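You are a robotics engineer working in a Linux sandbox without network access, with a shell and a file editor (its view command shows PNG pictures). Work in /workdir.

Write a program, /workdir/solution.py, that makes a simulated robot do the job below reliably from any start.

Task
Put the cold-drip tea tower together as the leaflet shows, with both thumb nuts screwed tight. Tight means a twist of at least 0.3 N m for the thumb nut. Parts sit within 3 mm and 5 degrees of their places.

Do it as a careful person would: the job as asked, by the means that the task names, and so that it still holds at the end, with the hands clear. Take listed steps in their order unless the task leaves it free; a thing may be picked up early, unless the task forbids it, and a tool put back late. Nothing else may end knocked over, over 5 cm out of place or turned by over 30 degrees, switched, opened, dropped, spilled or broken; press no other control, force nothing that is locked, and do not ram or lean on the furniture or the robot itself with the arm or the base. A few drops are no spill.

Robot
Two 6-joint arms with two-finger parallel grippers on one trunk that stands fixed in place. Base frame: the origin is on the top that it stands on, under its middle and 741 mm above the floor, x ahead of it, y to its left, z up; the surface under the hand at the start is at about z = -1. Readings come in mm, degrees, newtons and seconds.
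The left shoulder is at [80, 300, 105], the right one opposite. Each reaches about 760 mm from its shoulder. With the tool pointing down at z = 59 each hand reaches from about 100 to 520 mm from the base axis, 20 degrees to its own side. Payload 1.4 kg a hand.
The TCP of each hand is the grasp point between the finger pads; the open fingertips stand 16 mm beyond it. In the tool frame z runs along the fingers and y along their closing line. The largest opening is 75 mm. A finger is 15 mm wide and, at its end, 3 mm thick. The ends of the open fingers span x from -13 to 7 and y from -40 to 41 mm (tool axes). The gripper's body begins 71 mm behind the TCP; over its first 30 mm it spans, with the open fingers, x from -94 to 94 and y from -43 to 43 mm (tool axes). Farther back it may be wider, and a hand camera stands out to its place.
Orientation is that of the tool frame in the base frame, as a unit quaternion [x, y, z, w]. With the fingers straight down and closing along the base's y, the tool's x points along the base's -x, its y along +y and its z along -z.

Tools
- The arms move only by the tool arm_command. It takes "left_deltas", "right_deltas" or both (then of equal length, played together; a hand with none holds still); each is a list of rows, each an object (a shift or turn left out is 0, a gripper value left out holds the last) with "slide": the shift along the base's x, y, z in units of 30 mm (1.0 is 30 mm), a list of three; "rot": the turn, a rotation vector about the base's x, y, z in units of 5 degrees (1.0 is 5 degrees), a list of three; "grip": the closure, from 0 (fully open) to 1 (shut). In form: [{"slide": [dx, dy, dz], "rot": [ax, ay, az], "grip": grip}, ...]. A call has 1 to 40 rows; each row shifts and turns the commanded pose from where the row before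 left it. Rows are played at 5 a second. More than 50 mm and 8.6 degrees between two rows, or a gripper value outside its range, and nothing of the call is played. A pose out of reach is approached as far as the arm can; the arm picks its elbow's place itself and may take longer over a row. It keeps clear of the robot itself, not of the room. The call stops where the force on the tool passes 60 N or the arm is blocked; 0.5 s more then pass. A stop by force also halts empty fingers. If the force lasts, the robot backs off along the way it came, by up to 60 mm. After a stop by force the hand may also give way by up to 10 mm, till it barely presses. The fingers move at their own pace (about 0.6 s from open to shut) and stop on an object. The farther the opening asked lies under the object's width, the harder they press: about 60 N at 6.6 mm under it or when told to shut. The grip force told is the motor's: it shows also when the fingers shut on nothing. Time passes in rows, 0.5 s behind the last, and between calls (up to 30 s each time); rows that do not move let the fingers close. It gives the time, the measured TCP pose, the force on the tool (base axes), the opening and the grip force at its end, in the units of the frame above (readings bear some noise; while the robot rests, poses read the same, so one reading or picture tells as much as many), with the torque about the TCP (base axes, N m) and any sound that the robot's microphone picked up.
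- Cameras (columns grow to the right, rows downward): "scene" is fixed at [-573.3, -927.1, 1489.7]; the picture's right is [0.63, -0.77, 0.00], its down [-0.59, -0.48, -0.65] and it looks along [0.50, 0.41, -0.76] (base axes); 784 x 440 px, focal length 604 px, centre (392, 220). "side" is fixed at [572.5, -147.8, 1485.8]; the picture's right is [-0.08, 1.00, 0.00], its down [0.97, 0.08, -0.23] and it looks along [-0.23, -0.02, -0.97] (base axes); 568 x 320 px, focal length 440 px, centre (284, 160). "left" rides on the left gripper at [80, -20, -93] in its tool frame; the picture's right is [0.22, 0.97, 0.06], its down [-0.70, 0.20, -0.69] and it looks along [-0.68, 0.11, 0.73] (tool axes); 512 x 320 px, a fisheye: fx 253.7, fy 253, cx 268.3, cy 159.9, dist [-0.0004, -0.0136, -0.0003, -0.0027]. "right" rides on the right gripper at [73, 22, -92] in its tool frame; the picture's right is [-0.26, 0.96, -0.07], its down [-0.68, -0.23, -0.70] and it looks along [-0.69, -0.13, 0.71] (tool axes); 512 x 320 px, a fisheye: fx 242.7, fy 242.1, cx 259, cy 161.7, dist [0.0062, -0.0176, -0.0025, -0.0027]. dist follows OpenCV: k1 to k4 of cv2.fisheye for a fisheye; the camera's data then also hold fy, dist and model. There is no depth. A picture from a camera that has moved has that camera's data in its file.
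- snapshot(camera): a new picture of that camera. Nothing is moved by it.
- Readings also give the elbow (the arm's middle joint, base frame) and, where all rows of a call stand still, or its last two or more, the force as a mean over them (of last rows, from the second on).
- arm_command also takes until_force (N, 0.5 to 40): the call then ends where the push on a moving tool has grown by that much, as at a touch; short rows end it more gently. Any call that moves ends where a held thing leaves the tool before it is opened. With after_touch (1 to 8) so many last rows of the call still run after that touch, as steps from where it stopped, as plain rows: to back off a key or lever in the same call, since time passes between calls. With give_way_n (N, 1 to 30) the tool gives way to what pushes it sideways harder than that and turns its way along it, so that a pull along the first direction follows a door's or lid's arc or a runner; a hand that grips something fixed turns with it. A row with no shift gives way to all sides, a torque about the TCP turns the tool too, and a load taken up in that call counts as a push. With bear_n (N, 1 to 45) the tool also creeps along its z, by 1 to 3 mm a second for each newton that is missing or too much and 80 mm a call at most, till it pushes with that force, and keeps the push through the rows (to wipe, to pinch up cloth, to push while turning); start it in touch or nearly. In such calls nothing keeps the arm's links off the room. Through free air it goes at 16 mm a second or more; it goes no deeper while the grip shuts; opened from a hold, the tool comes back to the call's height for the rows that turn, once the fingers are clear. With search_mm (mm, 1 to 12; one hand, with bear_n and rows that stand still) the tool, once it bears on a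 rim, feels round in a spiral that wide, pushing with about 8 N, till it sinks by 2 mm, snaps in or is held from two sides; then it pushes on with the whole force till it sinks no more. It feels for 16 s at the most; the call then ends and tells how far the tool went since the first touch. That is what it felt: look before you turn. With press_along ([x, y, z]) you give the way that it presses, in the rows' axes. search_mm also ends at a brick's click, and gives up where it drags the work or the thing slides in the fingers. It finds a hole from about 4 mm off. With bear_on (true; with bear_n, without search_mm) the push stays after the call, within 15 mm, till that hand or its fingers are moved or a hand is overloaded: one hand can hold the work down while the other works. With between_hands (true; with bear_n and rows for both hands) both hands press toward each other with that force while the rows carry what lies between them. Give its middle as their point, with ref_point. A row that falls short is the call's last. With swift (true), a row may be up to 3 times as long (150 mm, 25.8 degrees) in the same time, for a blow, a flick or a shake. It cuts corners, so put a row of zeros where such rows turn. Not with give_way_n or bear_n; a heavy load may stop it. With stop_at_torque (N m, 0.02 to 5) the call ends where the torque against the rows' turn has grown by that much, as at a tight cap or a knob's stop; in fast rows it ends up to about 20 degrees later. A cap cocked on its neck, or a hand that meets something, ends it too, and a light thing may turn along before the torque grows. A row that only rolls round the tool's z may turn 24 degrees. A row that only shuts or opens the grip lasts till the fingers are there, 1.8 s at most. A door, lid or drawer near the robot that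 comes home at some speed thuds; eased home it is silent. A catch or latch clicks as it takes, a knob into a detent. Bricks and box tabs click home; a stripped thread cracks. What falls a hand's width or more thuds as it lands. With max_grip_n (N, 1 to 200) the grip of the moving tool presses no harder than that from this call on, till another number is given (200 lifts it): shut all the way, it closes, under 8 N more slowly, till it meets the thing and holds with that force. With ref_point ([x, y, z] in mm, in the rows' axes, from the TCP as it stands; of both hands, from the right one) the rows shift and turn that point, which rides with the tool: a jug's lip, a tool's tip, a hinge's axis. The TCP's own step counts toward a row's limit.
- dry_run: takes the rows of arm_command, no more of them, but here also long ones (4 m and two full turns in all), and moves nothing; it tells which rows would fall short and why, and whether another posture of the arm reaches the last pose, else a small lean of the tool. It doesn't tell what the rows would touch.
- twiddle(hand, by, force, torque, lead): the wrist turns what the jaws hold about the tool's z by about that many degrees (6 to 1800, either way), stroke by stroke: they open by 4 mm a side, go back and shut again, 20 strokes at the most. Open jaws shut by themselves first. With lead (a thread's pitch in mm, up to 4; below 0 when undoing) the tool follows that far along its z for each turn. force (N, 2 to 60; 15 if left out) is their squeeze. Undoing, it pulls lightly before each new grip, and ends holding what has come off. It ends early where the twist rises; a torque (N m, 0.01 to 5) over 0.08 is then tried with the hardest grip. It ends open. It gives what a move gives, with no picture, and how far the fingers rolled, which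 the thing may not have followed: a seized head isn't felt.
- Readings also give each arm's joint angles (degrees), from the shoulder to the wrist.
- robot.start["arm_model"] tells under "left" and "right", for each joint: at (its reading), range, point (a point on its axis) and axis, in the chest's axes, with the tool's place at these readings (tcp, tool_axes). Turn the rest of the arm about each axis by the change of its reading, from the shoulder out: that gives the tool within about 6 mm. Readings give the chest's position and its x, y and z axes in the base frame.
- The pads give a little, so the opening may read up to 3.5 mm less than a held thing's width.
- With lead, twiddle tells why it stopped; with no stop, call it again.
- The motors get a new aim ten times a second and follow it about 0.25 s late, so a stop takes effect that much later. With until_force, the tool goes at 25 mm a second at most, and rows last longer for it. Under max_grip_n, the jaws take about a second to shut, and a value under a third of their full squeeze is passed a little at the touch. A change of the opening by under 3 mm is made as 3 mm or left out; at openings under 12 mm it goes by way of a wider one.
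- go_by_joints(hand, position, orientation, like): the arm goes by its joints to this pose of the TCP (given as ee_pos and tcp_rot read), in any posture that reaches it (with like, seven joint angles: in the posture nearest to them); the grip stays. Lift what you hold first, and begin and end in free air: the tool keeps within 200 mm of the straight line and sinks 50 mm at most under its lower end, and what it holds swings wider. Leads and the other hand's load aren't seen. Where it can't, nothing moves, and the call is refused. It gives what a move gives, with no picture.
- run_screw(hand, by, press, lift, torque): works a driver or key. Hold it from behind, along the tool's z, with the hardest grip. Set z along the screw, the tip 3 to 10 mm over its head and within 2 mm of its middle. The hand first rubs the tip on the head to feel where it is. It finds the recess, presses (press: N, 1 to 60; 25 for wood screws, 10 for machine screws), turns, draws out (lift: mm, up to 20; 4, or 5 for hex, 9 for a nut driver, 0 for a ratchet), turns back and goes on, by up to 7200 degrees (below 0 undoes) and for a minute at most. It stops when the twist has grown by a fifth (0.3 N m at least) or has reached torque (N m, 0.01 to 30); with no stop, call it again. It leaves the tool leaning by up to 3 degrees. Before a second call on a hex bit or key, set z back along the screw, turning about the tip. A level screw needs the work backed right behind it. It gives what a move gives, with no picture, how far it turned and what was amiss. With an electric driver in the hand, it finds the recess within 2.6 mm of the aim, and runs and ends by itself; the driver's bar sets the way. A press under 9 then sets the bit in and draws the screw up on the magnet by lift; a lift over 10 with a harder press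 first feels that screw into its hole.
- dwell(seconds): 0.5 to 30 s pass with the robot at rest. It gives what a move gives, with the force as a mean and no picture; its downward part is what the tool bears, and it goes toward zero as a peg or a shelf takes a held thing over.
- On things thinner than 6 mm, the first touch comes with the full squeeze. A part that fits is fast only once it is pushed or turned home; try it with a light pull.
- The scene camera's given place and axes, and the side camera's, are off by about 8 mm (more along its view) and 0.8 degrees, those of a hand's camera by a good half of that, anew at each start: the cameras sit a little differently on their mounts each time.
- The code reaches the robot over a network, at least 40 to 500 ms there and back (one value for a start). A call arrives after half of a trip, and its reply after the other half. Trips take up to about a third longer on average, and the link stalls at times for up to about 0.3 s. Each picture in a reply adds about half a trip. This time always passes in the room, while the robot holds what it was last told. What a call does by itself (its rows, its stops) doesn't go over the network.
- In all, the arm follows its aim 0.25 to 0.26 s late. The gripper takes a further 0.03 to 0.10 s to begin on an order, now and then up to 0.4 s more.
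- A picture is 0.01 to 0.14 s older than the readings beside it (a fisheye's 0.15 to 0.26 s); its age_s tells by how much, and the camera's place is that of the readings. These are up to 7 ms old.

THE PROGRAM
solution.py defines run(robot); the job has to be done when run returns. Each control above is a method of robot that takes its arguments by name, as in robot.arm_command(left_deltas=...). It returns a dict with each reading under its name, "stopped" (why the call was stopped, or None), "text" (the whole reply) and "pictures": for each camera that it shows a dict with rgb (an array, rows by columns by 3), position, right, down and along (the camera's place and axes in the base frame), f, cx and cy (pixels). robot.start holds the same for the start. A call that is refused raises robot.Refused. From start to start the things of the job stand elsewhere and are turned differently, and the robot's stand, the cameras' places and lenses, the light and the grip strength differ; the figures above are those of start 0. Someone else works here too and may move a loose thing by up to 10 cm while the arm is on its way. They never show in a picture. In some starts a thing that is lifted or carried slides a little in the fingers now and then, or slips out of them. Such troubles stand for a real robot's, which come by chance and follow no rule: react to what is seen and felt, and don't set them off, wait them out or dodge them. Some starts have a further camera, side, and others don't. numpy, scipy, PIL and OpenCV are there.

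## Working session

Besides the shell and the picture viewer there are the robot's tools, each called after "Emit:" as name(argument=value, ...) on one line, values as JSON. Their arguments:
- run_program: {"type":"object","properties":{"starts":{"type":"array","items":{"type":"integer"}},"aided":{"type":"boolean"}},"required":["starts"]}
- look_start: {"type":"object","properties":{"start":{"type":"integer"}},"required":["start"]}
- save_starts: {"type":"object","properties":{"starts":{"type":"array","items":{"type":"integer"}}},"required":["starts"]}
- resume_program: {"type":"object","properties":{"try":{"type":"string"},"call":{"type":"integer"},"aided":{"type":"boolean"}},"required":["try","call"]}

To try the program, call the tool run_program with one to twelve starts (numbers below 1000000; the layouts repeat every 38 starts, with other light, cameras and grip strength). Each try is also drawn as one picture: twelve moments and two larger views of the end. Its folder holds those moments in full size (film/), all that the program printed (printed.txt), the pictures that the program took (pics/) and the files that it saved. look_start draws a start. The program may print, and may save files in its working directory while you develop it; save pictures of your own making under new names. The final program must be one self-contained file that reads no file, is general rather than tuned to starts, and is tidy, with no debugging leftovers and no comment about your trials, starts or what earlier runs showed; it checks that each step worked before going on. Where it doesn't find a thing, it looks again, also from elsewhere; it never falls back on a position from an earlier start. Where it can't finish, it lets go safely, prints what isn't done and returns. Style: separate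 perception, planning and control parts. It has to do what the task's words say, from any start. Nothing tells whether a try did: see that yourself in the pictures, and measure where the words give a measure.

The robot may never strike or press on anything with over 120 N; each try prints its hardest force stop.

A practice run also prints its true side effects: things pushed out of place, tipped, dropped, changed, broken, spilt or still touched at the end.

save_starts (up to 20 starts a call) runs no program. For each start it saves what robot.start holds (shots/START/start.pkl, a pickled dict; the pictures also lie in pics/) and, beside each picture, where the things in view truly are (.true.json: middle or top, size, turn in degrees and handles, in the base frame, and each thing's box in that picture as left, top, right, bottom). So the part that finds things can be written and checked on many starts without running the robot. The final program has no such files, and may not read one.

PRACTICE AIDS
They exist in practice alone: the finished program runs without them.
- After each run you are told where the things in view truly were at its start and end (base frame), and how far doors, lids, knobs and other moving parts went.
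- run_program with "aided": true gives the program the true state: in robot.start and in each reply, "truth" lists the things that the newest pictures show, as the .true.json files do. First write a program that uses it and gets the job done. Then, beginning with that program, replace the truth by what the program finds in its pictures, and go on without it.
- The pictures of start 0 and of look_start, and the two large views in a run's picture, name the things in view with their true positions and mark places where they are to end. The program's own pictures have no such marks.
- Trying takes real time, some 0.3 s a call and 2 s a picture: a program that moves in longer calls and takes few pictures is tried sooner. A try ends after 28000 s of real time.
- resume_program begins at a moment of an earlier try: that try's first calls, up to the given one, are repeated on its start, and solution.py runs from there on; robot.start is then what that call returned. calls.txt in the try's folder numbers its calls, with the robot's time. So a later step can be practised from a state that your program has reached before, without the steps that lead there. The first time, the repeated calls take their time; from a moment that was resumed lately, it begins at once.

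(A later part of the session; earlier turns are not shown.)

```bash
cd /workdir && cat src/c_kit.py src/d_pictures.py src/e_belief.py
```

```text
# =============================================================================
# Models of the kit (nominal size; one common scale is measured at each run)
# =============================================================================

WOOD, BRASS, STEEL, MARBLE, GLASS, RING, RUBBER, CREASE = range(8)
SPACING = 2.0


def arc(radius, start=0.0, end=360.0, centre=(0, 0)):
    """Rows of x, y and outward normal along an arc; a radius below 0 makes a hole."""
    count = max(int(abs(radius) * (end - start) * DEG / SPACING), int((end - start) / 18))
    angle = (start + (np.arange(count) + 0.5) / count * (end - start)) * DEG
    out = np.c_[np.cos(angle), np.sin(angle)]
    return np.c_[centre + abs(radius) * out, np.sign(radius) * out]


def line(start, end):
    """Rows of x, y and outward normal along a side that runs anticlockwise."""
    start, end = np.array(start, float), np.array(end, float)
    count = max(2, int(norm(end - start) / SPACING))
    along = unit(end - start)
    return np.c_[start + np.outer((np.arange(count) + 0.5) / count, end - start),
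                 np.tile([along[1], -along[0]], (count, 1))]


def mirrored(*quarter):
    quarter = np.concatenate(quarter)
    return np.concatenate([quarter * [x, y, x, y] for x in (1, -1) for y in (1, -1)])


def box_faces(low, high):
    """Half spaces (normal, offset) of a box."""
    return np.c_[np.r_[np.eye(3), -np.eye(3)], np.r_[high, np.negative(low)]]


class Shape:
    """The edges that a part shows in pictures and the solids with which it hides others.

    The origin is the middle of the part's foot and z is up.
    """

    def __init__(self, radius, height):
        self.radius, self.height = radius, height
        self.edges = np.zeros((0, 14))  # point, tangent, two face normals, stuff, sharp
        self.flanks = np.zeros((0, 7))  # centre, radius, slope (r, z), stuff
        self.drums, self.blocks = [], []
        self.tubes, self.slabs = [], []

    def tube(self, radius, low, high, bore=-99, x=0):
        self.tubes.append((x, bore, radius, low, high))
        return self

    def slab(self, length, width, low, high):
        self.slabs.append((length, width, low, high))
        return self

    def distance(self, points):
        """How far points are from the tubes and slabs that the part fills."""
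        x, y, z = points.T
        parts = [(corner_distance(np.abs(x) - length, np.abs(y) - width), low, high)
                 for length, width, low, high in self.slabs]
        for centre, bore, radius, low, high in self.tubes:
            out = np.hypot(x - centre, y)
            parts.append((np.maximum(out - radius, bore - out), low, high))
        return np.min([corner_distance(side, np.maximum(low - z, z - high)) for side, low, high in parts], 0)

    def body(self):
        """Spheres that stand in for the part while it is carried."""
        points, chosen = self.edges[:, :3], [0]
        apart = norm(points - points[0])
        while apart.max() > 11:
            chosen.append(apart.argmax())
            apart = np.minimum(apart, norm(points - points[chosen[-1]]))
        cores = [beads((x, 0, low + radius), (x, 0, high - radius), radius, 4)
                 for x, _, radius, low, high in self.tubes if high - low > 1.9 * radius]
        return np.concatenate([np.c_[points[chosen], np.full(len(chosen), 1.0)]] + cores)

    def edge(self, contour, z, below, above, stuff, sharp=True):
        """A level edge between two faces whose normals are given as (outward, up)."""
        one = np.ones((len(contour), 1))
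        out = contour[:, 2:]
        rows = np.c_[contour[:, :2], z * one, -out[:, 1], out[:, 0], 0 * one, out * below[0],
                     below[1] * one, out * above[0], above[1] * one, stuff * one, sharp * one]
        self.edges = np.r_[self.edges, rows]
        return self

    def ring(self, radius, z, stuff=RING):
        return self.edge(arc(radius), z, (0, -1), (0, 1), stuff)

    def plate(self, contour, low, high, stuff):
        self.edge(contour, low, (0, -1), (1, 0), stuff)
        return self.edge(contour, high, (1, 0), (0, 1), stuff)

    def mouth(self, radius, z, facing=1, centre=(0, 0)):
        return self.edge(arc(-radius, centre=centre), z, (0, facing), (0, facing), CREASE)

    def flank(self, start, end, stuff, centre=(0, 0)):
        """The side of a cone between two profile points (radius, z)."""
        radius, z = line(start, end).T[:2]
        slope = unit(np.subtract(end, start))
        self.flanks = np.r_[self.flanks, [(*centre, h, r, *slope, stuff) for r, h in zip(radius, z)]]
        return self

    def lathe(self, profile, stuff, sharp=(), centre=(0, 0)):
        """An opaque turned body; sharp lists the profile points that show as creases."""
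        profile = np.array(profile, float)
        normals = unit(np.diff(profile, axis=0))[:, ::-1] * [1, -1]
        for i, (radius, z) in enumerate(profile[1:-1], 1):
            self.edge(arc(radius, centre=centre), z, normals[i - 1], normals[i], stuff, i in sharp)
        for start, end in zip(profile, profile[1:]):
            if end[1] > start[1] and min(start[0], end[0]) > 0:
                self.flank(start, end, stuff, centre)
                self.drums.append((*centre, min(start[0], end[0]), start[1], end[1]))
        return self

    def outline(self, eye):
        """Points, tangents, outward normals and stuffs of the edges turned to the eye."""
        e = self.edges
        sight = unit(eye - e[:, :3])
        a, b = (sight * e[:, 6:9]).sum(1), (sight * e[:, 9:12]).sum(1)
        border, crease = a * b < 0, (a > 0) & (b > 0) & (e[:, 13] > 0)
        level = np.c_[e[:, :6], np.abs(b)[:, None] * e[:, 6:9] + np.abs(a)[:, None] * e[:, 9:12],
                      np.where(border, e[:, 12], CREASE)]
        f = np.r_[self.flanks, self.flanks]
        sight = eye - f[:, :3]
        cosine = (f[:, 3] + f[:, 4] / f[:, 5] * sight[:, 2]) / (norm(sight[:, :2]) + 1e-9)
        angle = (np.arctan2(sight[:, 1], sight[:, 0])
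                 + np.repeat([1, -1], len(self.flanks)) * np.arccos(np.clip(cosine, -1, 1)))
        out = np.c_[np.cos(angle), np.sin(angle), 0 * angle]
        sides = np.c_[f[:, :3] + f[:, 3:4] * out, f[:, 4:5] * out + f[:, 5:6] * EZ,
                      f[:, 5:6] * out - f[:, 4:5] * EZ, f[:, 6]]
        rows = np.r_[level, sides][np.r_[border | crease, np.abs(cosine) < 0.95]]
        return rows[:, :3], rows[:, 3:6], rows[:, 6:9], rows[:, 9].astype(int)

    def hides(self, eye, points, swell):
        """Which points lie behind this part when its solids are swollen by that much."""
        rays = points - eye
        hidden = np.zeros(len(points), bool)
        for faces in self.blocks:
            enter, leave = ray_span(eye, rays, faces + [0, 0, 0, swell])
            hidden |= enter < leave
        for x, y, radius, low, high in self.drums:
            slab = np.array([[0, 0, 1, high + swell], [0, 0, -1, swell - low]])
            enter, leave = ray_span(eye, rays, slab)
            offset, square = eye[:2] - (x, y), norm(rays[:, :2]) ** 2 + 1e-9
            middle = -(rays[:, :2] @ offset) / square
            half = np.sqrt(np.maximum(middle ** 2 - (offset @ offset - (radius + swell) ** 2) / square, 0))
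            hidden |= np.maximum(enter, middle - half) < np.minimum(leave, middle + half)
        return hidden


def ray_span(eye, rays, faces):
    """The shares of each ray at which it enters and leaves a convex body."""
    rate = rays @ faces[:, :3].T + 1e-9
    share = (faces[:, 3] - faces[:, :3] @ eye) / rate
    return np.where(rate < 0, share, 0).max(1).clip(0), np.where(rate > 0, share, 1).min(1).clip(None, 1)


ROD_X, ROD_RADIUS, ROD_TOP = 75.0, 4.0, 238.0
SLAB_TOP, RECESS_FLOOR, POST_TOP = 22.0, 16.0, 118.0
SHELF_THICKNESS, SLEEVE_LENGTH, BEAKER_FOOT = 12.0, 82.0, 16.0


def base_shape():
    shape = Shape(120, ROD_TOP)
    slab = mirrored(line((104.8, 0), (104.8, 50.8)), arc(9, 0, 90, (95.8, 50.8)),
                    line((95.8, 59.8), (0, 59.8)))
    shape.plate(slab, -0.2, SLAB_TOP - 0.15, MARBLE).mouth(30.2, SLAB_TOP - 0.2)
    shape.blocks += [box_faces((-105, -52, 0), (105, 52, SLAB_TOP)),
                     box_faces((-97, -60, 0), (97, 60, SLAB_TOP))]
    post = [(12, SLAB_TOP), (9, SLAB_TOP), (9, POST_TOP), (0, POST_TOP)]
    rod = [(ROD_RADIUS, POST_TOP), (ROD_RADIUS, ROD_TOP - 1.5), (2.8, ROD_TOP), (0, ROD_TOP)]
    for centre in ((-ROD_X, 0), (ROD_X, 0)):
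        shape.lathe(post, BRASS, (1,), centre).lathe(rod, STEEL, (), centre)
        shape.tube(9, 0, POST_TOP, x=centre[0]).tube(ROD_RADIUS, 0, ROD_TOP, x=centre[0])
    return shape.slab(105, 60, 0, SLAB_TOP)


def shelf_shape():
    top = SHELF_THICKNESS - 0.1
    shape = Shape(93, SHELF_THICKNESS)
    shape.plate(mirrored(line((91.8, 0), (91.8, 6.8)), arc(10, 0, 90, (81.8, 6.8)),
                         line((81.8, 16.8), (34, 16.8)), arc(36.7, 29, 90)), 0, top, WOOD)
    for radius, x in ((4.8, -ROD_X), (16.9, 0), (4.8, ROD_X)):
        shape.mouth(radius, top, 1, (x, 0)).mouth(radius, 0.1, -1, (x, 0))
    shape.blocks += [box_faces((-92, -8, 0), (92, 8, top)), box_faces((-83, -17, 0), (83, 17, top))]
    shape.drums += [(x, y, 10, 0, top) for x in (-81.8, 81.8) for y in (-6.8, 6.8)]
    shape.drums.append((0, 0, 36.7, 0, top))
    for x in (-82, -68, -54, -40, 40, 54, 68, 82):
        shape.tube(17 if abs(x) > 80 else 18, 0, top, x=x)
    return shape.tube(36.7, 0, top, bore=17)


def beaker_shape(radius, height):
    foot = [(0, 0), (14.8, 0), (15.6, 3), (15.7, BEAKER_FOOT), (0, BEAKER_FOOT)]
    shape = Shape(radius, height).lathe(foot, BRASS)
    shape.ring(radius - 0.3, BEAKER_FOOT + 3).ring(radius - 1.1, height + 0.1)
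    shape.tube(radius, 0, BEAKER_FOOT + 3).tube(radius, BEAKER_FOOT, height + 1, bore=radius - 2.5)
    return shape.flank((radius, BEAKER_FOOT + 6), (radius, height - 4), GLASS)


def carafe_shape():
    shape = Shape(28.5, 88).ring(20.2, 88.1).ring(27.9, 1.7, GLASS)
    shape.tube(28.5, 0, 57).tube(24, 57, 64).tube(20.5, 64, 89)
    return shape.flank((28.5, 5), (28.5, 48), GLASS).flank((28, 52), (18.7, 70), GLASS)


def press_shape():
    shape = Shape(20.3, 66).lathe([(0, 0), (19.2, 0), (20.2, 1.2), (20.2, 5.3), (0, 5.3)], STEEL, (3,))
    shape.lathe([(2.5, 5.3), (2.5, 50)], STEEL).tube(20.2, 0, 5.3).tube(2.5, 0, 50).tube(7, 50, 66)
    return shape.lathe([(0, 50), (7, 50), (7, 64.7), (5.5, 66.1), (0, 66.1)], WOOD)


def lid_shape():
    shape = Shape(29.5, 31).lathe([(25, 0), (25, 7)], WOOD).tube(29.4, 0, 15).tube(8.5, 15, 31)
    shape.lathe([(0, 7), (29.4, 7), (29.4, 13.7), (28.5, 14.8), (0, 15)], WOOD)
    return shape.lathe([(10, 15), (8.4, 15), (8.5, 29), (7, 30.8), (0, 31)], BRASS, (1,))


def sleeve_shape():
    top = SLEEVE_LENGTH
    shape = Shape(9, top).lathe([(0, 0), (9, 0), (9, top), (0, top)], BRASS)
    return shape.mouth(4.5, top).mouth(4.5, 0, -1).tube(9, 0, top)


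def nut_shape():
    shape = Shape(14, 23).lathe([(0, 0), (8.9, 0), (8.9, 5)], BRASS).tube(14, 0, 23)
    shape.lathe([(0, 5), (13.8, 5), (13.8, 16), (0, 16)], BRASS, (2,))
    return shape.lathe([(11.3, 16), (9, 20.3), (4.7, 22.3), (0, 23)], BRASS)


def board_shape():
    outline = mirrored(line((59.8, 0), (59.8, 24.7)), line((59.8, 24.7), (0, 24.7)))
    shape = Shape(65, 28).plate(outline, -0.2, 9.7, WOOD)
    shape.blocks.append(box_faces((-60, -25, 0), (60, 25, 10)))
    return shape.slab(60, 25, 0, 10).slab(55, 5, 0, 28)


SHAPES = {"base": base_shape(), "shelf": shelf_shape(), "board": board_shape(),
          "carafe": carafe_shape(), "short beaker": beaker_shape(25, 66),
          "tall beaker": beaker_shape(29, 94), "press": press_shape(), "lid": lid_shape(),
          "sleeve": sleeve_shape(), "nut": nut_shape()}


# =============================================================================
# Perception: pictures and their edges
# =============================================================================

def sample(image, pixels):
    """Bilinear values of an image at pixels (..., 2)."""
    flat = np.asarray(pixels, np.float32).reshape(-1, 2)
    grid = np.r_[flat, np.zeros((256 - len(flat) % 256, 2), np.float32)].reshape(-1, 256, 2)
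    values = cv2.remap(image, grid, None, cv2.INTER_LINEAR, borderMode=cv2.BORDER_REPLICATE)
    return values.reshape(grid.size // 2, -1)[:len(flat)].reshape(np.shape(pixels)[:-1] + image.shape[2:])


def blur(image, sigma):
    return cv2.GaussianBlur(image, (0, 0), sigma)


class Lens:
    """The fisheye lens of a hand camera."""

    def __init__(self, picture):
        self.focal = np.array([picture["f"], picture["fy"]])
        self.centre = np.array([picture["cx"], picture["cy"]]) - 0.5
        self.dist = np.array(picture["dist"], float)
        self.size = np.array(picture["rgb"].shape[1::-1])

    def bend(self, angle):
        s, k = np.minimum(angle, 1.3) ** 2, self.dist
        return angle * (1 + s * (k[0] + s * (k[1] + s * (k[2] + s * k[3]))))

    def project(self, points):
        side = norm(points[..., :2]) + 1e-9
        stretch = self.bend(np.arctan2(side, points[..., 2])) / side
        return self.centre + self.focal * points[..., :2] * stretch[..., None]

    def rays(self, pixels):
        flat = (pixels - self.centre) / self.focal
        angles = np.linspace(0, 1.6, 400)
        angle = np.interp(norm(flat), self.bend(angles), angles)[..., None]
        return np.concatenate([unit(flat) * np.sin(angle), np.cos(angle)], -1)

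    def shows(self, pixels, margin=4):
        inside = ((pixels >= margin) & (pixels <= self.size - 1 - margin)).all(-1)
        return inside & (norm((pixels - self.centre) / self.focal) < 1.02 - margin / 250)


class Picture:
    """A picture as lightness, redness and yellowness, with ways to find edges in it."""

    GAMMA = 2.2
    MIX = np.array([[0.35, 0.45, 0.2], [1.8, -1.8, 0], [0.55, 0.55, -1.1]], np.float32)

    def __init__(self, rgb):
        self.rgb = rgb
        self.light = blur((rgb / np.float32(255)) ** self.GAMMA, 0.6)
        self.colour = self.colour_of(self.light)
        smooth = blur(self.colour, 0.7)
        dx, dy = (cv2.Sobel(smooth, -1, i, 1 - i, scale=1 / 8) for i in (1, 0))
        xx, yy, xy = (dx * dx).sum(2), (dy * dy).sum(2), (dx * dy).sum(2)
        self.grain = max(float(np.sqrt(np.percentile((xx + yy)[:, 60:-60], 35))), 0.003)
        self.lines = np.dstack([xx - yy, 2 * xy]) / (xx + yy + (2.5 * self.grain + 0.012) ** 2)[..., None]
        self.smoothed = {}

    def smooth_lines(self, width):
        """The field of edge directions (as doubled angles), blurred over some pixels."""
        if width not in self.smoothed:
            self.smoothed[width] = blur(self.lines, width)
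        return self.smoothed[width]

    def colour_of(self, light):
        return np.log(light ** (1 / self.GAMMA) + 0.16) @ self.MIX.T

    def find_edges(self, pixels, normals, stuffs, reach):
        """Offsets along the normals to the likeliest edges nearby, and how clear these are.

        Edges are chosen by their colour contrast and placed in linear light,
        where blur does not shift them.
        """
        steps = np.arange(-np.ceil(reach) - 4, np.ceil(reach) + 4.1, 0.5)
        across = normals[:, ::-1] * [1, -1]
        spots = pixels[:, None] + steps[:, None] * normals[:, None]
        light = sum(sample(self.light, spots + k * across[:, None]) for k in (-1.3, 0, 1.3)) / 3
        thin = (stuffs == RING)[:, None]

        def response(profile):
            bulge = profile[:, 4:-4] - (profile[:, 8:] + profile[:, :-8]) / 2
            return np.where(thin[..., None], bulge, (profile[:, 6:-2] - profile[:, 2:-6]) / 2)

        steps, rows = steps[4:-4], np.arange(len(pixels))[:, None]
        change = response(self.colour_of(light))
        strength = np.where(thin, 0.6 * np.maximum(change[..., 1] + change[..., 2], 0), norm(change))
        merit = (np.sqrt(strength) * np.exp(-0.7 * (steps / reach) ** 2)
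                 * (strength == ndimage.maximum_filter1d(strength, 3)))
        best = merit[:, 3:-3].argmax(1)[:, None] + 3
        height = (strength * (merit > 0))[rows, best][:, 0]
        wanted = np.where(thin, [0, 1, 1], change[rows, best][:, 0]) @ self.MIX
        level = light[rows, best + 4][:, 0] + 0.005
        signal = (response(light) * (wanted / level)[:, None]).sum(2)
        best = best + signal[rows, best + np.arange(-2, 3)].argmax(1)[:, None] - 2
        left, middle, right = signal[rows, best + np.arange(-1, 2)].T
        fine = 0.25 * (left - right) / np.minimum(left - 2 * middle + right, -1e-9)
        clear = height ** 3 / (height ** 3 + (2.5 * self.grain + 0.006) ** 3)
        return steps[best[:, 0]] + np.clip(fine, -0.3, 0.3), clear * np.where(np.abs(fine) < 0.3, 1, 0.3)


# =============================================================================
# Perception: one joint estimate of the arms' errors and the parts' poses
# =============================================================================

TABLE = "table"


class Part:
    """A part of the kit.  It rides on its carrier: the table, a hand or the base."""

    def __init__(self, kind, slot):
        self.kind, self.shape, self.slot = kind, SHAPES[kind], slot
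        self.carrier, self.local = TABLE, pose()


def on_table(shift, yaw=0.0):
    """The spread of a pose that can only slide and spin."""
    return np.array([shift, shift, 0.05, 0.02 * DEG, 0.02 * DEG, yaw])


class Belief:
    """A Gaussian over the errors of both arms, the kit's scale, the table's height and the parts."""

    ARMS = {"left": slice(0, 30), "right": slice(30, 60)}
    SCALE, LEVEL = 60, 61

    def __init__(self, start):
        self.models = {hand: ArmModel(hand, start) for hand in HANDS}
        self.state = np.r_[ArmModel.USUAL, ArmModel.USUAL, 1.0, -3.0]
        self.covariance = np.diag(np.r_[ArmModel.SPREAD, ArmModel.SPREAD, 0.05, 7.0] ** 2)
        self.parts = []

    def variant(self, state, covariance=None):
        """This belief with another state; a stack of states gives stacks of poses."""
        other = copy.copy(self)
        other.state = state
        other.covariance = self.covariance if covariance is None else covariance
        return other

    def adopt(self, other):
        self.state, self.covariance = other.state, other.covariance

    @property
    def scale(self):
        return self.state[..., self.SCALE]

    @property
    def level(self):
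        return self.state[..., self.LEVEL]

    def errors(self, hand):
        return self.state[..., self.ARMS[hand]]

    def links(self, hand, q):
        return self.models[hand].true_frames(q, self.errors(hand))

    def tool(self, hand, q):
        return self.links(hand, q)[-1]

    def mount(self, hand):
        return self.models[hand].mount(self.errors(hand))

    def joints_for(self, hand, tool):
        return self.models[hand].joints_for(tool, self.errors(hand))

    def local(self, part):
        return nudged(part.local, self.state[..., part.slot])

    def carrier_frame(self, carrier, joints):
        if carrier == TABLE:
            return pose(np.multiply.outer(self.level, EZ))
        return self.tool(carrier, joints[carrier]) if carrier in HANDS else self.frame(carrier, joints)

    def frame(self, part, joints=None):
        """A part's pose; one that is in a hand needs the arms' joints."""
        return self.carrier_frame(part.carrier, joints) @ self.local(part)

    def of_kind(self, kind):
        return [part for part in self.parts if part.kind == kind]

    def add(self, kind, frame, spread):
        part = Part(kind, slice(len(self.state), len(self.state) + 6))
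        self.state, self.covariance = np.pad(self.state, (0, 6)), np.pad(self.covariance, (0, 6))
        self.parts.append(part)
        self.put(part, TABLE, frame, spread)
        return part

    def remove(self, part):
        keep = np.delete(np.arange(len(self.state)), part.slot)
        self.state, self.covariance = self.state[keep], self.covariance[np.ix_(keep, keep)]
        self.parts.remove(part)
        for i, other in enumerate(self.parts):
            other.slot = slice(self.LEVEL + 1 + 6 * i, self.LEVEL + 7 + 6 * i)

    def put(self, part, carrier, frame, spread, joints=None):
        """Starts anew with a part's pose."""
        part.carrier, part.local = carrier, inverse(self.carrier_frame(carrier, joints)) @ frame
        self.state[part.slot] = self.covariance[part.slot] = self.covariance[:, part.slot] = 0
        self.loosen(part, spread)

    def loosen(self, part, spread, pivot=None):
        """Allows for a part having shifted, and turned about its foot or a point of its carrier."""
        root = np.diag(spread)
        if pivot is not None:
            root[:3, 3:] = np.cross(root[3:, 3:], self.local(part)[:3, 3] - pivot).T
        self.covariance[part.slot, part.slot] += root @ root.T

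    def arm_moved(self, hand, travel):
        """The error that the arm's model leaves unexplained changes with its posture."""
        drift = np.arange(len(self.state))[self.ARMS[hand]][ArmModel.DRIFT]
        kept = np.exp(-(travel + 20) / 70)
        self.state[drift] *= kept
        self.covariance[drift] *= kept
        self.covariance[:, drift] *= kept
        self.covariance[drift, drift] += (1 - kept ** 2) * ArmModel.SPREAD[ArmModel.DRIFT] ** 2
```

```bash
cd /workdir && cat src/f_tracking.py
```

```text
# =============================================================================
# Perception: fitting the belief to the edges in a picture
# =============================================================================

FINGERS = "fingers"
Edges = collections.namedtuple("Edges", "points tangents outward stuffs")


class Match(collections.namedtuple("Match", "share length")):
    """Which share of a thing's edges was found, and how many pixels of them were in view."""

    @property
    def seen(self):
        return self.length > 25 and self.share > 0.4

    @property
    def missed(self):
        return self.length > 50 and self.share < 0.35


def polyline(corners):
    """Evenly spaced points on a line of corners, with their tangents."""
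    rows = []
    for a, b in zip(corners, corners[1:]):
        count = max(int(norm(b - a) / SPACING), 1)
        rows += [(*(a + (i + 0.5) / count * (b - a)), *unit(b - a)) for i in range(count)]
    return np.split(np.array(rows), 2, axis=1)


class View:
    """A hand camera's picture together with the arms' joints and openings at that moment."""

    def __init__(self, hand, shot, joints, gaps):
        self.hand, self.joints, self.gaps = hand, joints, gaps
        self.lens, self.picture = Lens(shot), Picture(shot["rgb"])
        self.matches = {}

    def match(self, thing):
        return self.matches.get(thing, Match(0, 0))

    def camera(self, belief):
        return belief.tool(self.hand, self.joints[self.hand]) @ belief.mount(self.hand)

    def poses(self, belief, things):
        """The poses of things in the camera's frame, each with its scale."""
        back, tool = inverse(self.camera(belief)), inverse(belief.mount(self.hand))

        def relative(thing):
            if thing == FINGERS:
                return tool, 1 + 0 * belief.scale
            if thing.carrier == self.hand:
                return tool @ belief.local(thing), belief.scale
            return back @ belief.frame(thing, self.joints), belief.scale

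        return {thing: relative(thing) for thing in things}

    def open_pixels(self, belief):
        """The mask of what the hand's own fingers and palm leave uncovered."""
        mask = np.ones(self.picture.rgb.shape[:2], np.uint8)
        gap, back = self.gaps[self.hand], inverse(belief.mount(self.hand))
        finger = polyline(np.r_[FINGER_OUTLINE, [[1, 28, -76], [-75, 3, -62]], FINGER_OUTLINE[:1]])[0]
        side = max(gap / 2 + 28, 46)
        palm = polyline(np.array([[3, -side, -62], [3, side, -62], [3, side, -160], [3, -side, -160],
                                  [3, -side, -62]]))[0]
        for outline in np.split(both_fingers(finger, gap), 2) + [palm]:
            cv2.fillPoly(mask, [np.int32(self.lens.project(apply(back, outline)).round())], 0)
        return cv2.erode(mask, cv2.getStructuringElement(cv2.MORPH_ELLIPSE, (7, 7)))

    def unblocked(self, belief, points):
        """Which points, given in the camera's frame, are in view and not behind the robot."""
        other = other_hand(self.hand)
        links = belief.links(other, self.joints[other])
        spheres = np.r_[TRUNK_BODY, arm_body(belief.links(self.hand, self.joints[self.hand]))[:13],
                        arm_body(links), moved(links[-1], hand_body(self.gaps[other], belief.mount(other)))]
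        spheres = moved(inverse(self.camera(belief)), spheres) + [0, 0, 0, 2]
        pixels = self.lens.project(points)
        free = self.lens.shows(pixels) & (sample(self.open_pixels(belief), pixels) > 0)
        along = unit(points[free]) @ spheres[:, :3].T
        crossed = (norm(spheres[:, :3]) ** 2 - along ** 2 < spheres[:, 3] ** 2) & (along > 0)
        free[free] = ~(crossed & (along < norm(points[free])[:, None] + spheres[:, 3] / 2)).any(1)
        return free

    def finger_edges(self):
        points, tangents = polyline(FINGER_OUTLINE[:-1])
        points, tangents = both_fingers(points, self.gaps[self.hand]), both_fingers(tangents, 0)
        return Edges(points, tangents, 0 * tangents, np.full(len(points), RUBBER))

    def edges(self, belief, things):
        """The edges of these things that should show in the picture."""
        if things == [FINGERS]:
            return {FINGERS: self.finger_edges()}
        poses = self.poses(belief, belief.parts)
        backs = {part: inverse(frame) / scale for part, (frame, scale) in poses.items()}
        outlines = [Edges(*part.shape.outline(backs[part][:3, 3])) for part in things]
        owner = np.repeat(np.arange(len(things)), [len(edges.points) for edges in outlines])
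        points = np.concatenate([apply(poses[part][0], edges.points * belief.scale)
                                 for part, edges in zip(things, outlines)])
        shown = self.unblocked(belief, points)
        for part, back in backs.items():
            own = owner == (things.index(part) if part in things else -1)
            for chosen, swell in ((shown & own, -0.4), (shown & ~own, 0.5)):
                if chosen.any():
                    shown[chosen] = ~part.shape.hides(back[:3, 3], apply(back, points[chosen]), swell)
        return {part: Edges(*(column[shown[owner == i]] for column in edges))
                for i, (part, edges) in enumerate(zip(things, outlines)) if shown[owner == i].sum() > 5}


class Trace:
    """A thing's edges in a picture, and how they move with its pose and scale."""

    def __init__(self, lens, frame, scale, edges):
        arms = edges.points @ frame[:3, :3].T
        points = frame[:3, 3] + scale * arms
        self.stuffs, self.pixels = edges.stuffs, lens.project(points)
        rate = (lens.project(points[:, None] + 0.01 * np.eye(3)) - self.pixels[:, None]).swapaxes(1, 2) * 100
        self.rates = np.concatenate([rate, np.cross(scale * arms[:, None], rate), rate @ arms[..., None]], 2)
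        along = (rate @ (edges.tangents @ frame[:3, :3].T)[..., None])[..., 0]
        self.normals = unit(along)[:, ::-1] * [1, -1]
        out = (rate @ (edges.outward @ frame[:3, :3].T)[..., None])[..., 0]
        self.normals *= np.where((self.normals * out).sum(1) < 0, -1, 1)[:, None]
        self.weights = np.minimum(norm(along), 1.5) * np.where(self.stuffs == GLASS, 0.25, 1)
        x, y = self.normals.T
        self.lines = np.c_[x * x - y * y, 2 * x * y]

    def measure(self, picture, reach):
        self.offsets, clear = picture.find_edges(self.pixels, self.normals, self.stuffs, reach)
        lines = sample(picture.smooth_lines(1), self.pixels + self.offsets[:, None] * self.normals)
        self.clear = clear * np.clip(2 * (unit(lines) * self.lines).sum(1) - 0.4, 0, 1)
        self.across = (self.normals[..., None] * self.rates).sum(1)
        return self

    def match(self):
        found = self.weights * self.clear * (np.abs(self.offsets) < 1.2)
        return Match(found.sum() / self.weights.sum(), SPACING * self.weights.sum())

    def evidence(self, step, reach):
        """Normal equations for pose and scale, allowing for a common shift and swell of the edges."""
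        weights = self.weights * self.clear / (1 + ((self.offsets - self.across @ step) * 3 / reach) ** 2)
        rows = np.c_[self.across, self.offsets, self.normals, self.stuffs != CREASE]
        square = rows.T @ (rows * weights[:, None])
        bias = square[8:, 8:] + np.diag(np.array([0.12, 0.12, 0.2]) ** -2)
        square = square[:8, :8] - square[:8, 8:] @ np.linalg.solve(bias, square[8:, :8])
        return square[:7, :7], square[:7, 7]


def pose_rates(view, belief, things):
    """How each thing's pose in the camera's frame, and its scale, change with the state."""
    tiny = 1e-6
    many = belief.variant(belief.state + tiny * np.eye(len(belief.state) + 1)[:, 1:])
    rates = {}
    for thing, (frames, scales) in view.poses(many, things).items():
        spin = frames[1:, :3, :3] @ frames[0, :3, :3].T
        rates[thing] = np.c_[frames[1:, :3, 3] - frames[0, :3, 3], spin[:, [2, 0, 1], [1, 2, 0]],
                             scales[1:] - scales[0]].T / tiny
    return rates


def traces_of(view, belief, edges):
    return {thing: Trace(view.lens, *placed, edges[thing])
            for thing, placed in view.poses(belief, edges).items()}


def coarse_search(view, belief, edges, rng):
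    """The belief's variant that lays the edges best on the picture's lines, by random search."""
    traces, rates = traces_of(view, belief, edges), pose_rates(view, belief, edges)
    pixels, lines, weights = (np.concatenate([getattr(trace, name) for trace in traces.values()])
                              for name in ("pixels", "lines", "weights"))
    chosen = np.searchsorted(np.cumsum(weights), (np.arange(200) + 0.5) / 200 * weights.sum())
    pixels, lines = pixels[chosen], lines[chosen].astype(np.float32)
    motion = np.concatenate([traces[thing].rates @ rates[thing] for thing in traces])[chosen].reshape(400, -1)
    power, modes = np.linalg.eigh(motion @ belief.covariance @ motion.T)
    wide = power > 200 * 0.7 ** 2
    if power[-1] < 200 * 1.2 ** 2:
        return belief
    root, modes = np.sqrt(power[wide]), modes[:, wide]
    sweep, best = root / np.sqrt(200), np.zeros((1, len(root)))
    radius, count = 1.2 * sweep[-1], int(np.clip(200 * sweep[-1], 500, 4000))
    while radius > 0.5:
        tries = best[rng.integers(len(best), size=count)]
        tries = np.r_[best, tries + rng.normal(size=tries.shape) * np.minimum(radius / sweep, 1.2)]
        spots = pixels + ((tries * root) @ modes.T).reshape(-1, 200, 2)
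        width = int(np.clip(round(radius * 0.7), 1, 4))
        agree = (sample(view.picture.smooth_lines(width), spots) * lines).sum(2)
        merit = (agree * view.lens.shows(spots, 1)).mean(1) * (0.6 + 0.4 * width) - 0.004 * norm(tries) ** 2
        best, radius, count = tries[np.argsort(-merit)[:25]], radius * 0.65, max(count * 2 // 3, 500)
    return belief.variant(belief.state + belief.covariance @ motion.T @ modes @ (best[0] / root))


def refine(view, prior, guess, things):
    """Iterated Kalman update from a nearby guess; gives the new belief and each thing's match."""
    edges = view.edges(guess, things)
    if not edges:
        return prior, {}
    size = len(prior.state)
    for reach in (4, 2.6, 1.7):
        traces = {thing: trace.measure(view.picture, reach)
                  for thing, trace in traces_of(view, guess, edges).items()}
        rates, state = pose_rates(view, guess, edges), guess.state
        for _ in range(3):
            square, pull = np.zeros((size, size)), np.zeros(size)
            for thing, rate in rates.items():
                own_square, own_pull = traces[thing].evidence(rate @ (state - guess.state), reach)
                square, pull = square + rate.T @ own_square @ rate, pull + rate.T @ own_pull
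            covariance = np.linalg.solve(np.eye(size) + prior.covariance @ square, prior.covariance)
            state = prior.state + covariance @ (pull + square @ (guess.state - prior.state))
        guess = prior.variant(state, (covariance + covariance.T) / 2)
    return guess, {thing: trace.measure(view.picture, 2).match()
                   for thing, trace in traces_of(view, guess, edges).items()}


class Tracker:
    """Keeps the belief in step with the pictures."""

    def __init__(self, belief):
        self.belief, self.rng = belief, np.random.default_rng(0)

    def fit(self, view, things):
        """Fits things together, and learns from those that are seen."""
        edges = view.edges(self.belief, things) if things else {}
        if not edges:
            return
        guess = coarse_search(view, self.belief, edges, self.rng)
        guess, matches = refine(view, self.belief, guess, things)
        view.matches.update(matches)
        seen = [thing for thing, match in matches.items() if match.seen]
        if seen and len(seen) < len(matches):
            guess, matches = refine(view, self.belief, guess, seen)
            view.matches.update(matches)
        if seen:
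            self.belief.adopt(guess)

    def update(self, view, unsure=()):
        """Fits the settled parts first, then each held or unsure part on its own."""
        single = [part for part in self.belief.parts if part.carrier in HANDS or part in unsure]
        self.fit(view, [part for part in self.belief.parts if part not in single])
        for part in single:
            self.fit(view, [part])
```

```bash
cd /workdir && cat src/m_paths.py src/n_plans.py
```

```text
# =============================================================================
# Planning: obstacles and paths
# =============================================================================

class Workspace:
    """What one arm has to keep clear of: table, room, parts, trunk, other arm and itself."""

    # For fingertips, fingers, palm with camera, arm, and the hand against its own arm.
    NEEDED = np.array([0.5, 1.5, 3.0, 12.0, 10.0])
    WELCOME = np.array([4.0, 6.0, 10.0, 20.0, 15.0])
    FAR = 70.0

    def __init__(self, belief, terrain, hand, joints):
        self.belief, self.terrain, self.hand = belief, terrain, hand
        self.frames = {part: belief.frame(part, joints) for part in belief.parts if part.carrier != hand}
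        links = belief.links(other_hand(hand), joints[other_hand(hand)])
        other = np.r_[arm_body(links), moved(links[-1], ROUGH_HAND_BODY)]
        self.spheres = np.r_[TRUNK_BODY, other + [0, 0, 0, 12]]

    def changed(self, part, frame):
        """This workspace with a part elsewhere, or without it."""
        other = copy.copy(self)
        other.frames = {key: at for key, at in {**self.frames, part: frame}.items() if at is not None}
        return other

    def room(self, spheres):
        """The distance from each sphere to the nearest obstacle."""
        points, scale = spheres[..., :3].reshape(-1, 3), self.belief.scale
        best = np.minimum(points[:, 2] - self.belief.level, self.terrain.distance(points))
        for part, frame in self.frames.items():
            local = (points - frame[:3, 3]) @ frame[:3, :3] / scale
            near = (norm(local[:, :2]) < part.shape.radius + self.FAR) & (local[:, 2] < part.shape.height + self.FAR)
            if near.any():
                best[near] = np.minimum(best[near], scale * part.shape.distance(local[near]))
        best = np.minimum(best, sphere_distance(points, self.spheres))
        return best.reshape(spheres.shape[:-1]) - spheres[..., 3]

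    def margins(self, q, gap):
        """For a stack of postures, the room of each piece of the arm beyond what it needs."""
        links, mount = self.belief.links(self.hand, q), self.belief.mount(self.hand)
        spheres = hand_body(gap, mount)
        hand, arm = moved(links[-1], spheres), arm_body(links)
        room = self.room(np.concatenate([hand, arm[:, 2:]], 1))
        group = np.full(room.shape[1], 3)
        group[:len(spheres)] = np.digitize(-spheres[:, 2], [0, 70])
        rough = hand[:, spheres[:, 3] > 9]
        rough = np.concatenate([rough, hand[:, [0, len(FINGER_BODY)]]], 1)
        own = (sphere_distance(rough[..., :3], arm[:, :13]) - rough[..., 3]).min(1)
        return np.stack([room[:, group == i].min(1) for i in range(4)] + [own], 1) - self.NEEDED

    def strain(self, tools, gap, where=True):
        """How awkward it is to have the tool at these poses; infinite where it cannot be."""
        q, room = self.belief.joints_for(self.hand, tools)
        reached = np.flatnonzero((room > 0.5 * DEG) & where)
        cost = np.full(room.size, np.inf)
        for some in np.array_split(reached, len(reached) // 300 + 1) if len(reached) else []:
            margins = self.margins(q.reshape(-1, 6)[some], gap)
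            tight = np.exp(-margins.clip(0) / self.WELCOME).sum(1) + np.exp(-room.ravel()[some] / (5 * DEG))
            cost[some] = np.where(margins.min(1) > 0, tight, np.inf)
        return cost.reshape(room.shape)

    def path(self, start, goal, gap, load=None):
        """A clear joint path; load holds the spheres of a carried part in the tool frame."""
        model = self.belief.models[self.hand]

        def clearance(q):
            room = (self.margins(q, gap) + [0, 0, 0, 0, 20]).min(1)
            if load is not None:
                links = self.belief.links(self.hand, q)
                carried = moved(links[-1], load)
                own = sphere_distance(carried[..., :3], arm_body(links)[:, :13]) - carried[..., 3]
                room = np.minimum(room, np.minimum(self.room(carried), own).min(1))
            back, spare = model.solve(model.tool(q))
            return np.where(np.abs(back - q).max(1) < 1e-3, np.minimum(room, 22 + 1500 * spare), -99)

        return PathFinder(clearance, start, goal, 22, np.random.default_rng(0)).find()


def sphere_distance(points, spheres):
    """The distance from each point to the nearest of some spheres."""
    centres = spheres[..., :3]
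    square = (norm(points)[..., None] ** 2 - 2 * points @ centres.swapaxes(-1, -2)
              + norm(centres)[..., None, :] ** 2)
    return (np.sqrt(np.abs(square)) - spheres[..., None, :, 3]).min(-1)


JOINT_LEVER = np.array([500.0, 500, 400, 260, 200, 130])


def joint_distance(a, b):
    """About how far the hand travels between two postures."""
    return norm((a - b) * JOINT_LEVER)


class PathFinder:
    """Finds a joint path by growing trees from both ends, then shortens it."""

    def __init__(self, clearance, start, goal, margin, rng):
        self.clearance, self.margin, self.rng = clearance, margin, rng
        self.ends = np.array([start, goal])
        self.end_room = clearance(self.ends) - 1.5

    def free(self, a, b):
        """The clear stretch from a towards b; less room is asked near the path's ends."""
        line = np.linspace(a, b, 2 + int(joint_distance(a, b) / 12))
        away = joint_distance(line[:, None], self.ends)
        needed = np.minimum(self.margin, (self.end_room + 0.1 * np.maximum(away - 15, 0)).min(1))
        blocked = np.flatnonzero(self.clearance(line) < needed)
        return (True, b) if not len(blocked) else (False, line[max(blocked[0] - 2, 0)])

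    def grow(self, tree, target):
        nodes = np.array([node for node, _ in tree])
        nearest = int(np.argmin(joint_distance(nodes, target)))
        reached, end = self.free(nodes[nearest], target)
        if not reached and joint_distance(end, nodes[nearest]) < 10:
            return None
        tree.append((end, nearest))
        return reached

    def find(self, tries=600):
        if self.free(*self.ends)[0]:
            return list(self.ends)
        trees = [[(end, -1)] for end in self.ends]
        for attempt in range(tries):
            near, far = trees[attempt % 2], trees[1 - attempt % 2]
            centre = near[self.rng.integers(len(near))][0]
            spread = self.rng.choice([40, 100, 220]) / JOINT_LEVER
            target = np.clip(self.rng.normal(centre, spread), Kinematics.LOW, Kinematics.HIGH)
            if self.grow(near, target) is not None and self.grow(far, near[-1][0]):
                return self.shorten(self.branch(trees[0])[::-1] + self.branch(trees[1])[1:])
        return None

    @staticmethod
    def branch(tree):
        path, index = [], len(tree) - 1
        while index >= 0:
            node, index = tree[index]
            path.append(node)
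        return path

    def shorten(self, path):
        for _ in range(40):
            if len(path) < 3:
                break
            i, j = np.sort(self.rng.choice(len(path) - 1, 2, replace=False))
            s, t = np.clip(self.rng.uniform(-0.3, 1.3, 2), 0, 1)
            a, b = path[i] + s * (path[i + 1] - path[i]), path[j] + t * (path[j + 1] - path[j])
            if self.free(a, b)[0]:
                path = path[:i + 1] + [a] * int(s > 0) + [b] * int(t < 1) + path[j + 1:]
        return path


# =============================================================================
# Planning: the leaflet's steps, grasps and transfers
# =============================================================================

# Where a part's foot ends in the base's frame (x, z), the height at which it meets
# its guide, and how well it has to be lined up there.
Step = collections.namedtuple("Step", "name kind x z entry tolerance")
LOWER_DECK = POST_TOP + SHELF_THICKNESS
UPPER_DECK = LOWER_DECK + SLEEVE_LENGTH + SHELF_THICKNESS
STEPS = [
    Step("carafe", "carafe", 0, RECESS_FLOOR, SLAB_TOP, 0.8),
    Step("lower shelf", "shelf", 0, POST_TOP, ROD_TOP, 0.7),
    Step("short beaker", "short beaker", 0, LOWER_DECK - BEAKER_FOOT, LOWER_DECK, 0.8),
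    Step("leaf press", "press", 0, LOWER_DECK + 3, LOWER_DECK + 51, 1.0),
    Step("first sleeve", "sleeve", -ROD_X, LOWER_DECK, ROD_TOP, 0.6),
    Step("second sleeve", "sleeve", ROD_X, LOWER_DECK, ROD_TOP, 0.6),
    Step("upper shelf", "shelf", 0, UPPER_DECK - SHELF_THICKNESS, ROD_TOP, 0.7),
    Step("first thumb nut", "nut", -ROD_X, ROD_TOP - 4, ROD_TOP, 0.6),
    Step("second thumb nut", "nut", ROD_X, ROD_TOP - 4, ROD_TOP, 0.6),
    Step("tall beaker", "tall beaker", 0, UPPER_DECK - BEAKER_FOOT, UPPER_DECK, 0.8),
    Step("lid", "lid", 0, UPPER_DECK + 71, UPPER_DECK + 79, 0.8)]

# A part's width between the pads, the heights on it that the fingertips may come down to,
# and the squeeze.
Handle = collections.namedtuple("Handle", "width heights squeeze")
HANDLES = {"carafe": Handle(39, (70,), 30), "shelf": Handle(20, (2,), 200),
           "short beaker": Handle(50, (30, 40), 30), "tall beaker": Handle(58, (36, 50, 64), 30),
           "press": Handle(14, (50,), 200), "lid": Handle(17, (17.5,), 200),
           "sleeve": Handle(18, (24, 38), 200), "nut": Handle(28, (2.5,), 200)}
STAND_OFF, LIFT, HOVER = 55.0, 36.0, 10.0
TILTS = np.arange(-55, 76, 5) * DEG

Transfer = collections.namedtuple("Transfer", "hand grasp release goal cost")


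def opening(kind, scale, spare):
    return min(HANDLES[kind].width * scale + (0.7 if kind == "shelf" else 1) * spare, 75)


def hold(point, heading, tilt):
    """The tool pose with the pads over a point and the fingertips at its height."""
    rotation = tool_rotation(heading, tilt)
    tips = (FINGER_OUTLINE[1:5] @ rotation[2]).min()
    return pose(np.subtract(point, np.r_[(rotation @ PAD)[:2], tips]), rotation)


def holds(kind, scale):
    """Tool poses in a part's frame, a cost for each, and the spins that leave the part the same."""
    if kind == "shelf":
        angles = np.array([45, 55, 65, 75, 90, 105, 115, 125, 135]) * DEG
        spots = [((26.8 * scale * np.cos(a), 26.8 * scale * np.sin(a), 2), a + side)
                 for a in angles for side in (-np.pi / 2, np.pi / 2)]
        spins = np.array([0, np.pi])
    else:
        spots = [((0, 0, height * scale), 0) for height in HANDLES[kind].heights]
        spins = np.arange(0, 360, 7.5) * DEG
    tools = np.array([hold(point, heading, tilt) for point, heading in spots for tilt in TILTS])
    cost = np.tile(0.4 * (TILTS < 0) + 0.3 * (TILTS - 25 * DEG) ** 2, len(spots))
    return tools, cost, upright((0, 0, 0), spins)


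def backed(tools, distance):
    return shifted(tools, -distance * tools[..., :3, 2])


def worst_strain(stages, where=True):
    """The greatest strain over stages of (workspace, tool poses, opening)."""
    cost = np.where(where, np.zeros(stages[0][1].shape[:-2]), np.inf)
    for space, tools, gap in stages:
        cost = np.maximum(cost, space.strain(tools, gap, np.isfinite(cost)))
    return cost


def ways_out(tools):
    """Shifts by which open fingers may leave a part: up, along themselves, or level."""
    along = tools[..., :3, 2]
    return [32 * EZ + 0 * along, -45 * along, -40 * unit(along * [1, 1, 0]) + 6 * EZ]


def pick_strain(space, part, tools, where=True):
    scale = space.belief.scale
    stages = [(space, backed(tools, d), opening(part.kind, scale, 20)) for d in (0, 20, STAND_OFF)]
    stages.append((space.changed(part, None), shifted(tools, LIFT * EZ), opening(part.kind, scale, 0)))
    return worst_strain(stages, where)


def place_strain(space, part, goal, drop, tools, where=True):
    scale = space.belief.scale
    before, after = space.changed(part, None), space.changed(part, goal)
    heights = np.linspace(drop + HOVER, 0, 2 + int(drop / 30))[:-1]
    stages = [(before, shifted(tools, z * EZ), opening(part.kind, scale, 0)) for z in heights]
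    gap = opening(part.kind, scale, 14)
    cost = worst_strain(stages + [(after, tools, gap)], where)
    leave = [worst_strain([(after, shifted(tools, share * way), gap) for share in (1, 0.4)], np.isfinite(cost))
             for way in ways_out(tools)]
    return np.maximum(cost, np.min(leave, 0))


def plan_transfer(space, part, goal, drop):
    """The best way for one hand to take a part to a goal that it comes down to from above."""
    tools, liking, spins = holds(part.kind, space.belief.scale)
    grasps, releases = (frame @ spins @ tools[:, None] for frame in (space.frames[part], goal))
    reached = (space.belief.joints_for(space.hand, grasps)[1] > 0).any(1, keepdims=True)
    place = place_strain(space, part, goal, drop, releases, reached)
    pick = pick_strain(space, part, grasps, np.isfinite(place).any(1, keepdims=True))
    cost = liking + pick.min(1) + place.min(1)
    i = cost.argmin()
    j, k = pick[i].argmin(), place[i].argmin()
    return Transfer(space.hand, grasps[i, j], releases[i, k], goal @ spins[k] @ inverse(spins[j]), cost[i])


def tool_for(part, local, goal, rotation):
    """The tool pose, turned about as given, that brings a held part to a goal."""
    if part.kind == "shelf":
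        return goal @ inverse(local)
    axis = np.cross(rotation @ local[:3, 2], goal[:3, 2])
    rotation = turn(unit(axis) * np.arcsin(min(norm(axis), 1))) @ rotation
    return pose(goal[:3, 3] - rotation @ local[:3, 3], rotation)


def parked(hand):
    return np.array([25 if hand == "left" else -25, -35, 75, 60, 0, 0]) * DEG
```

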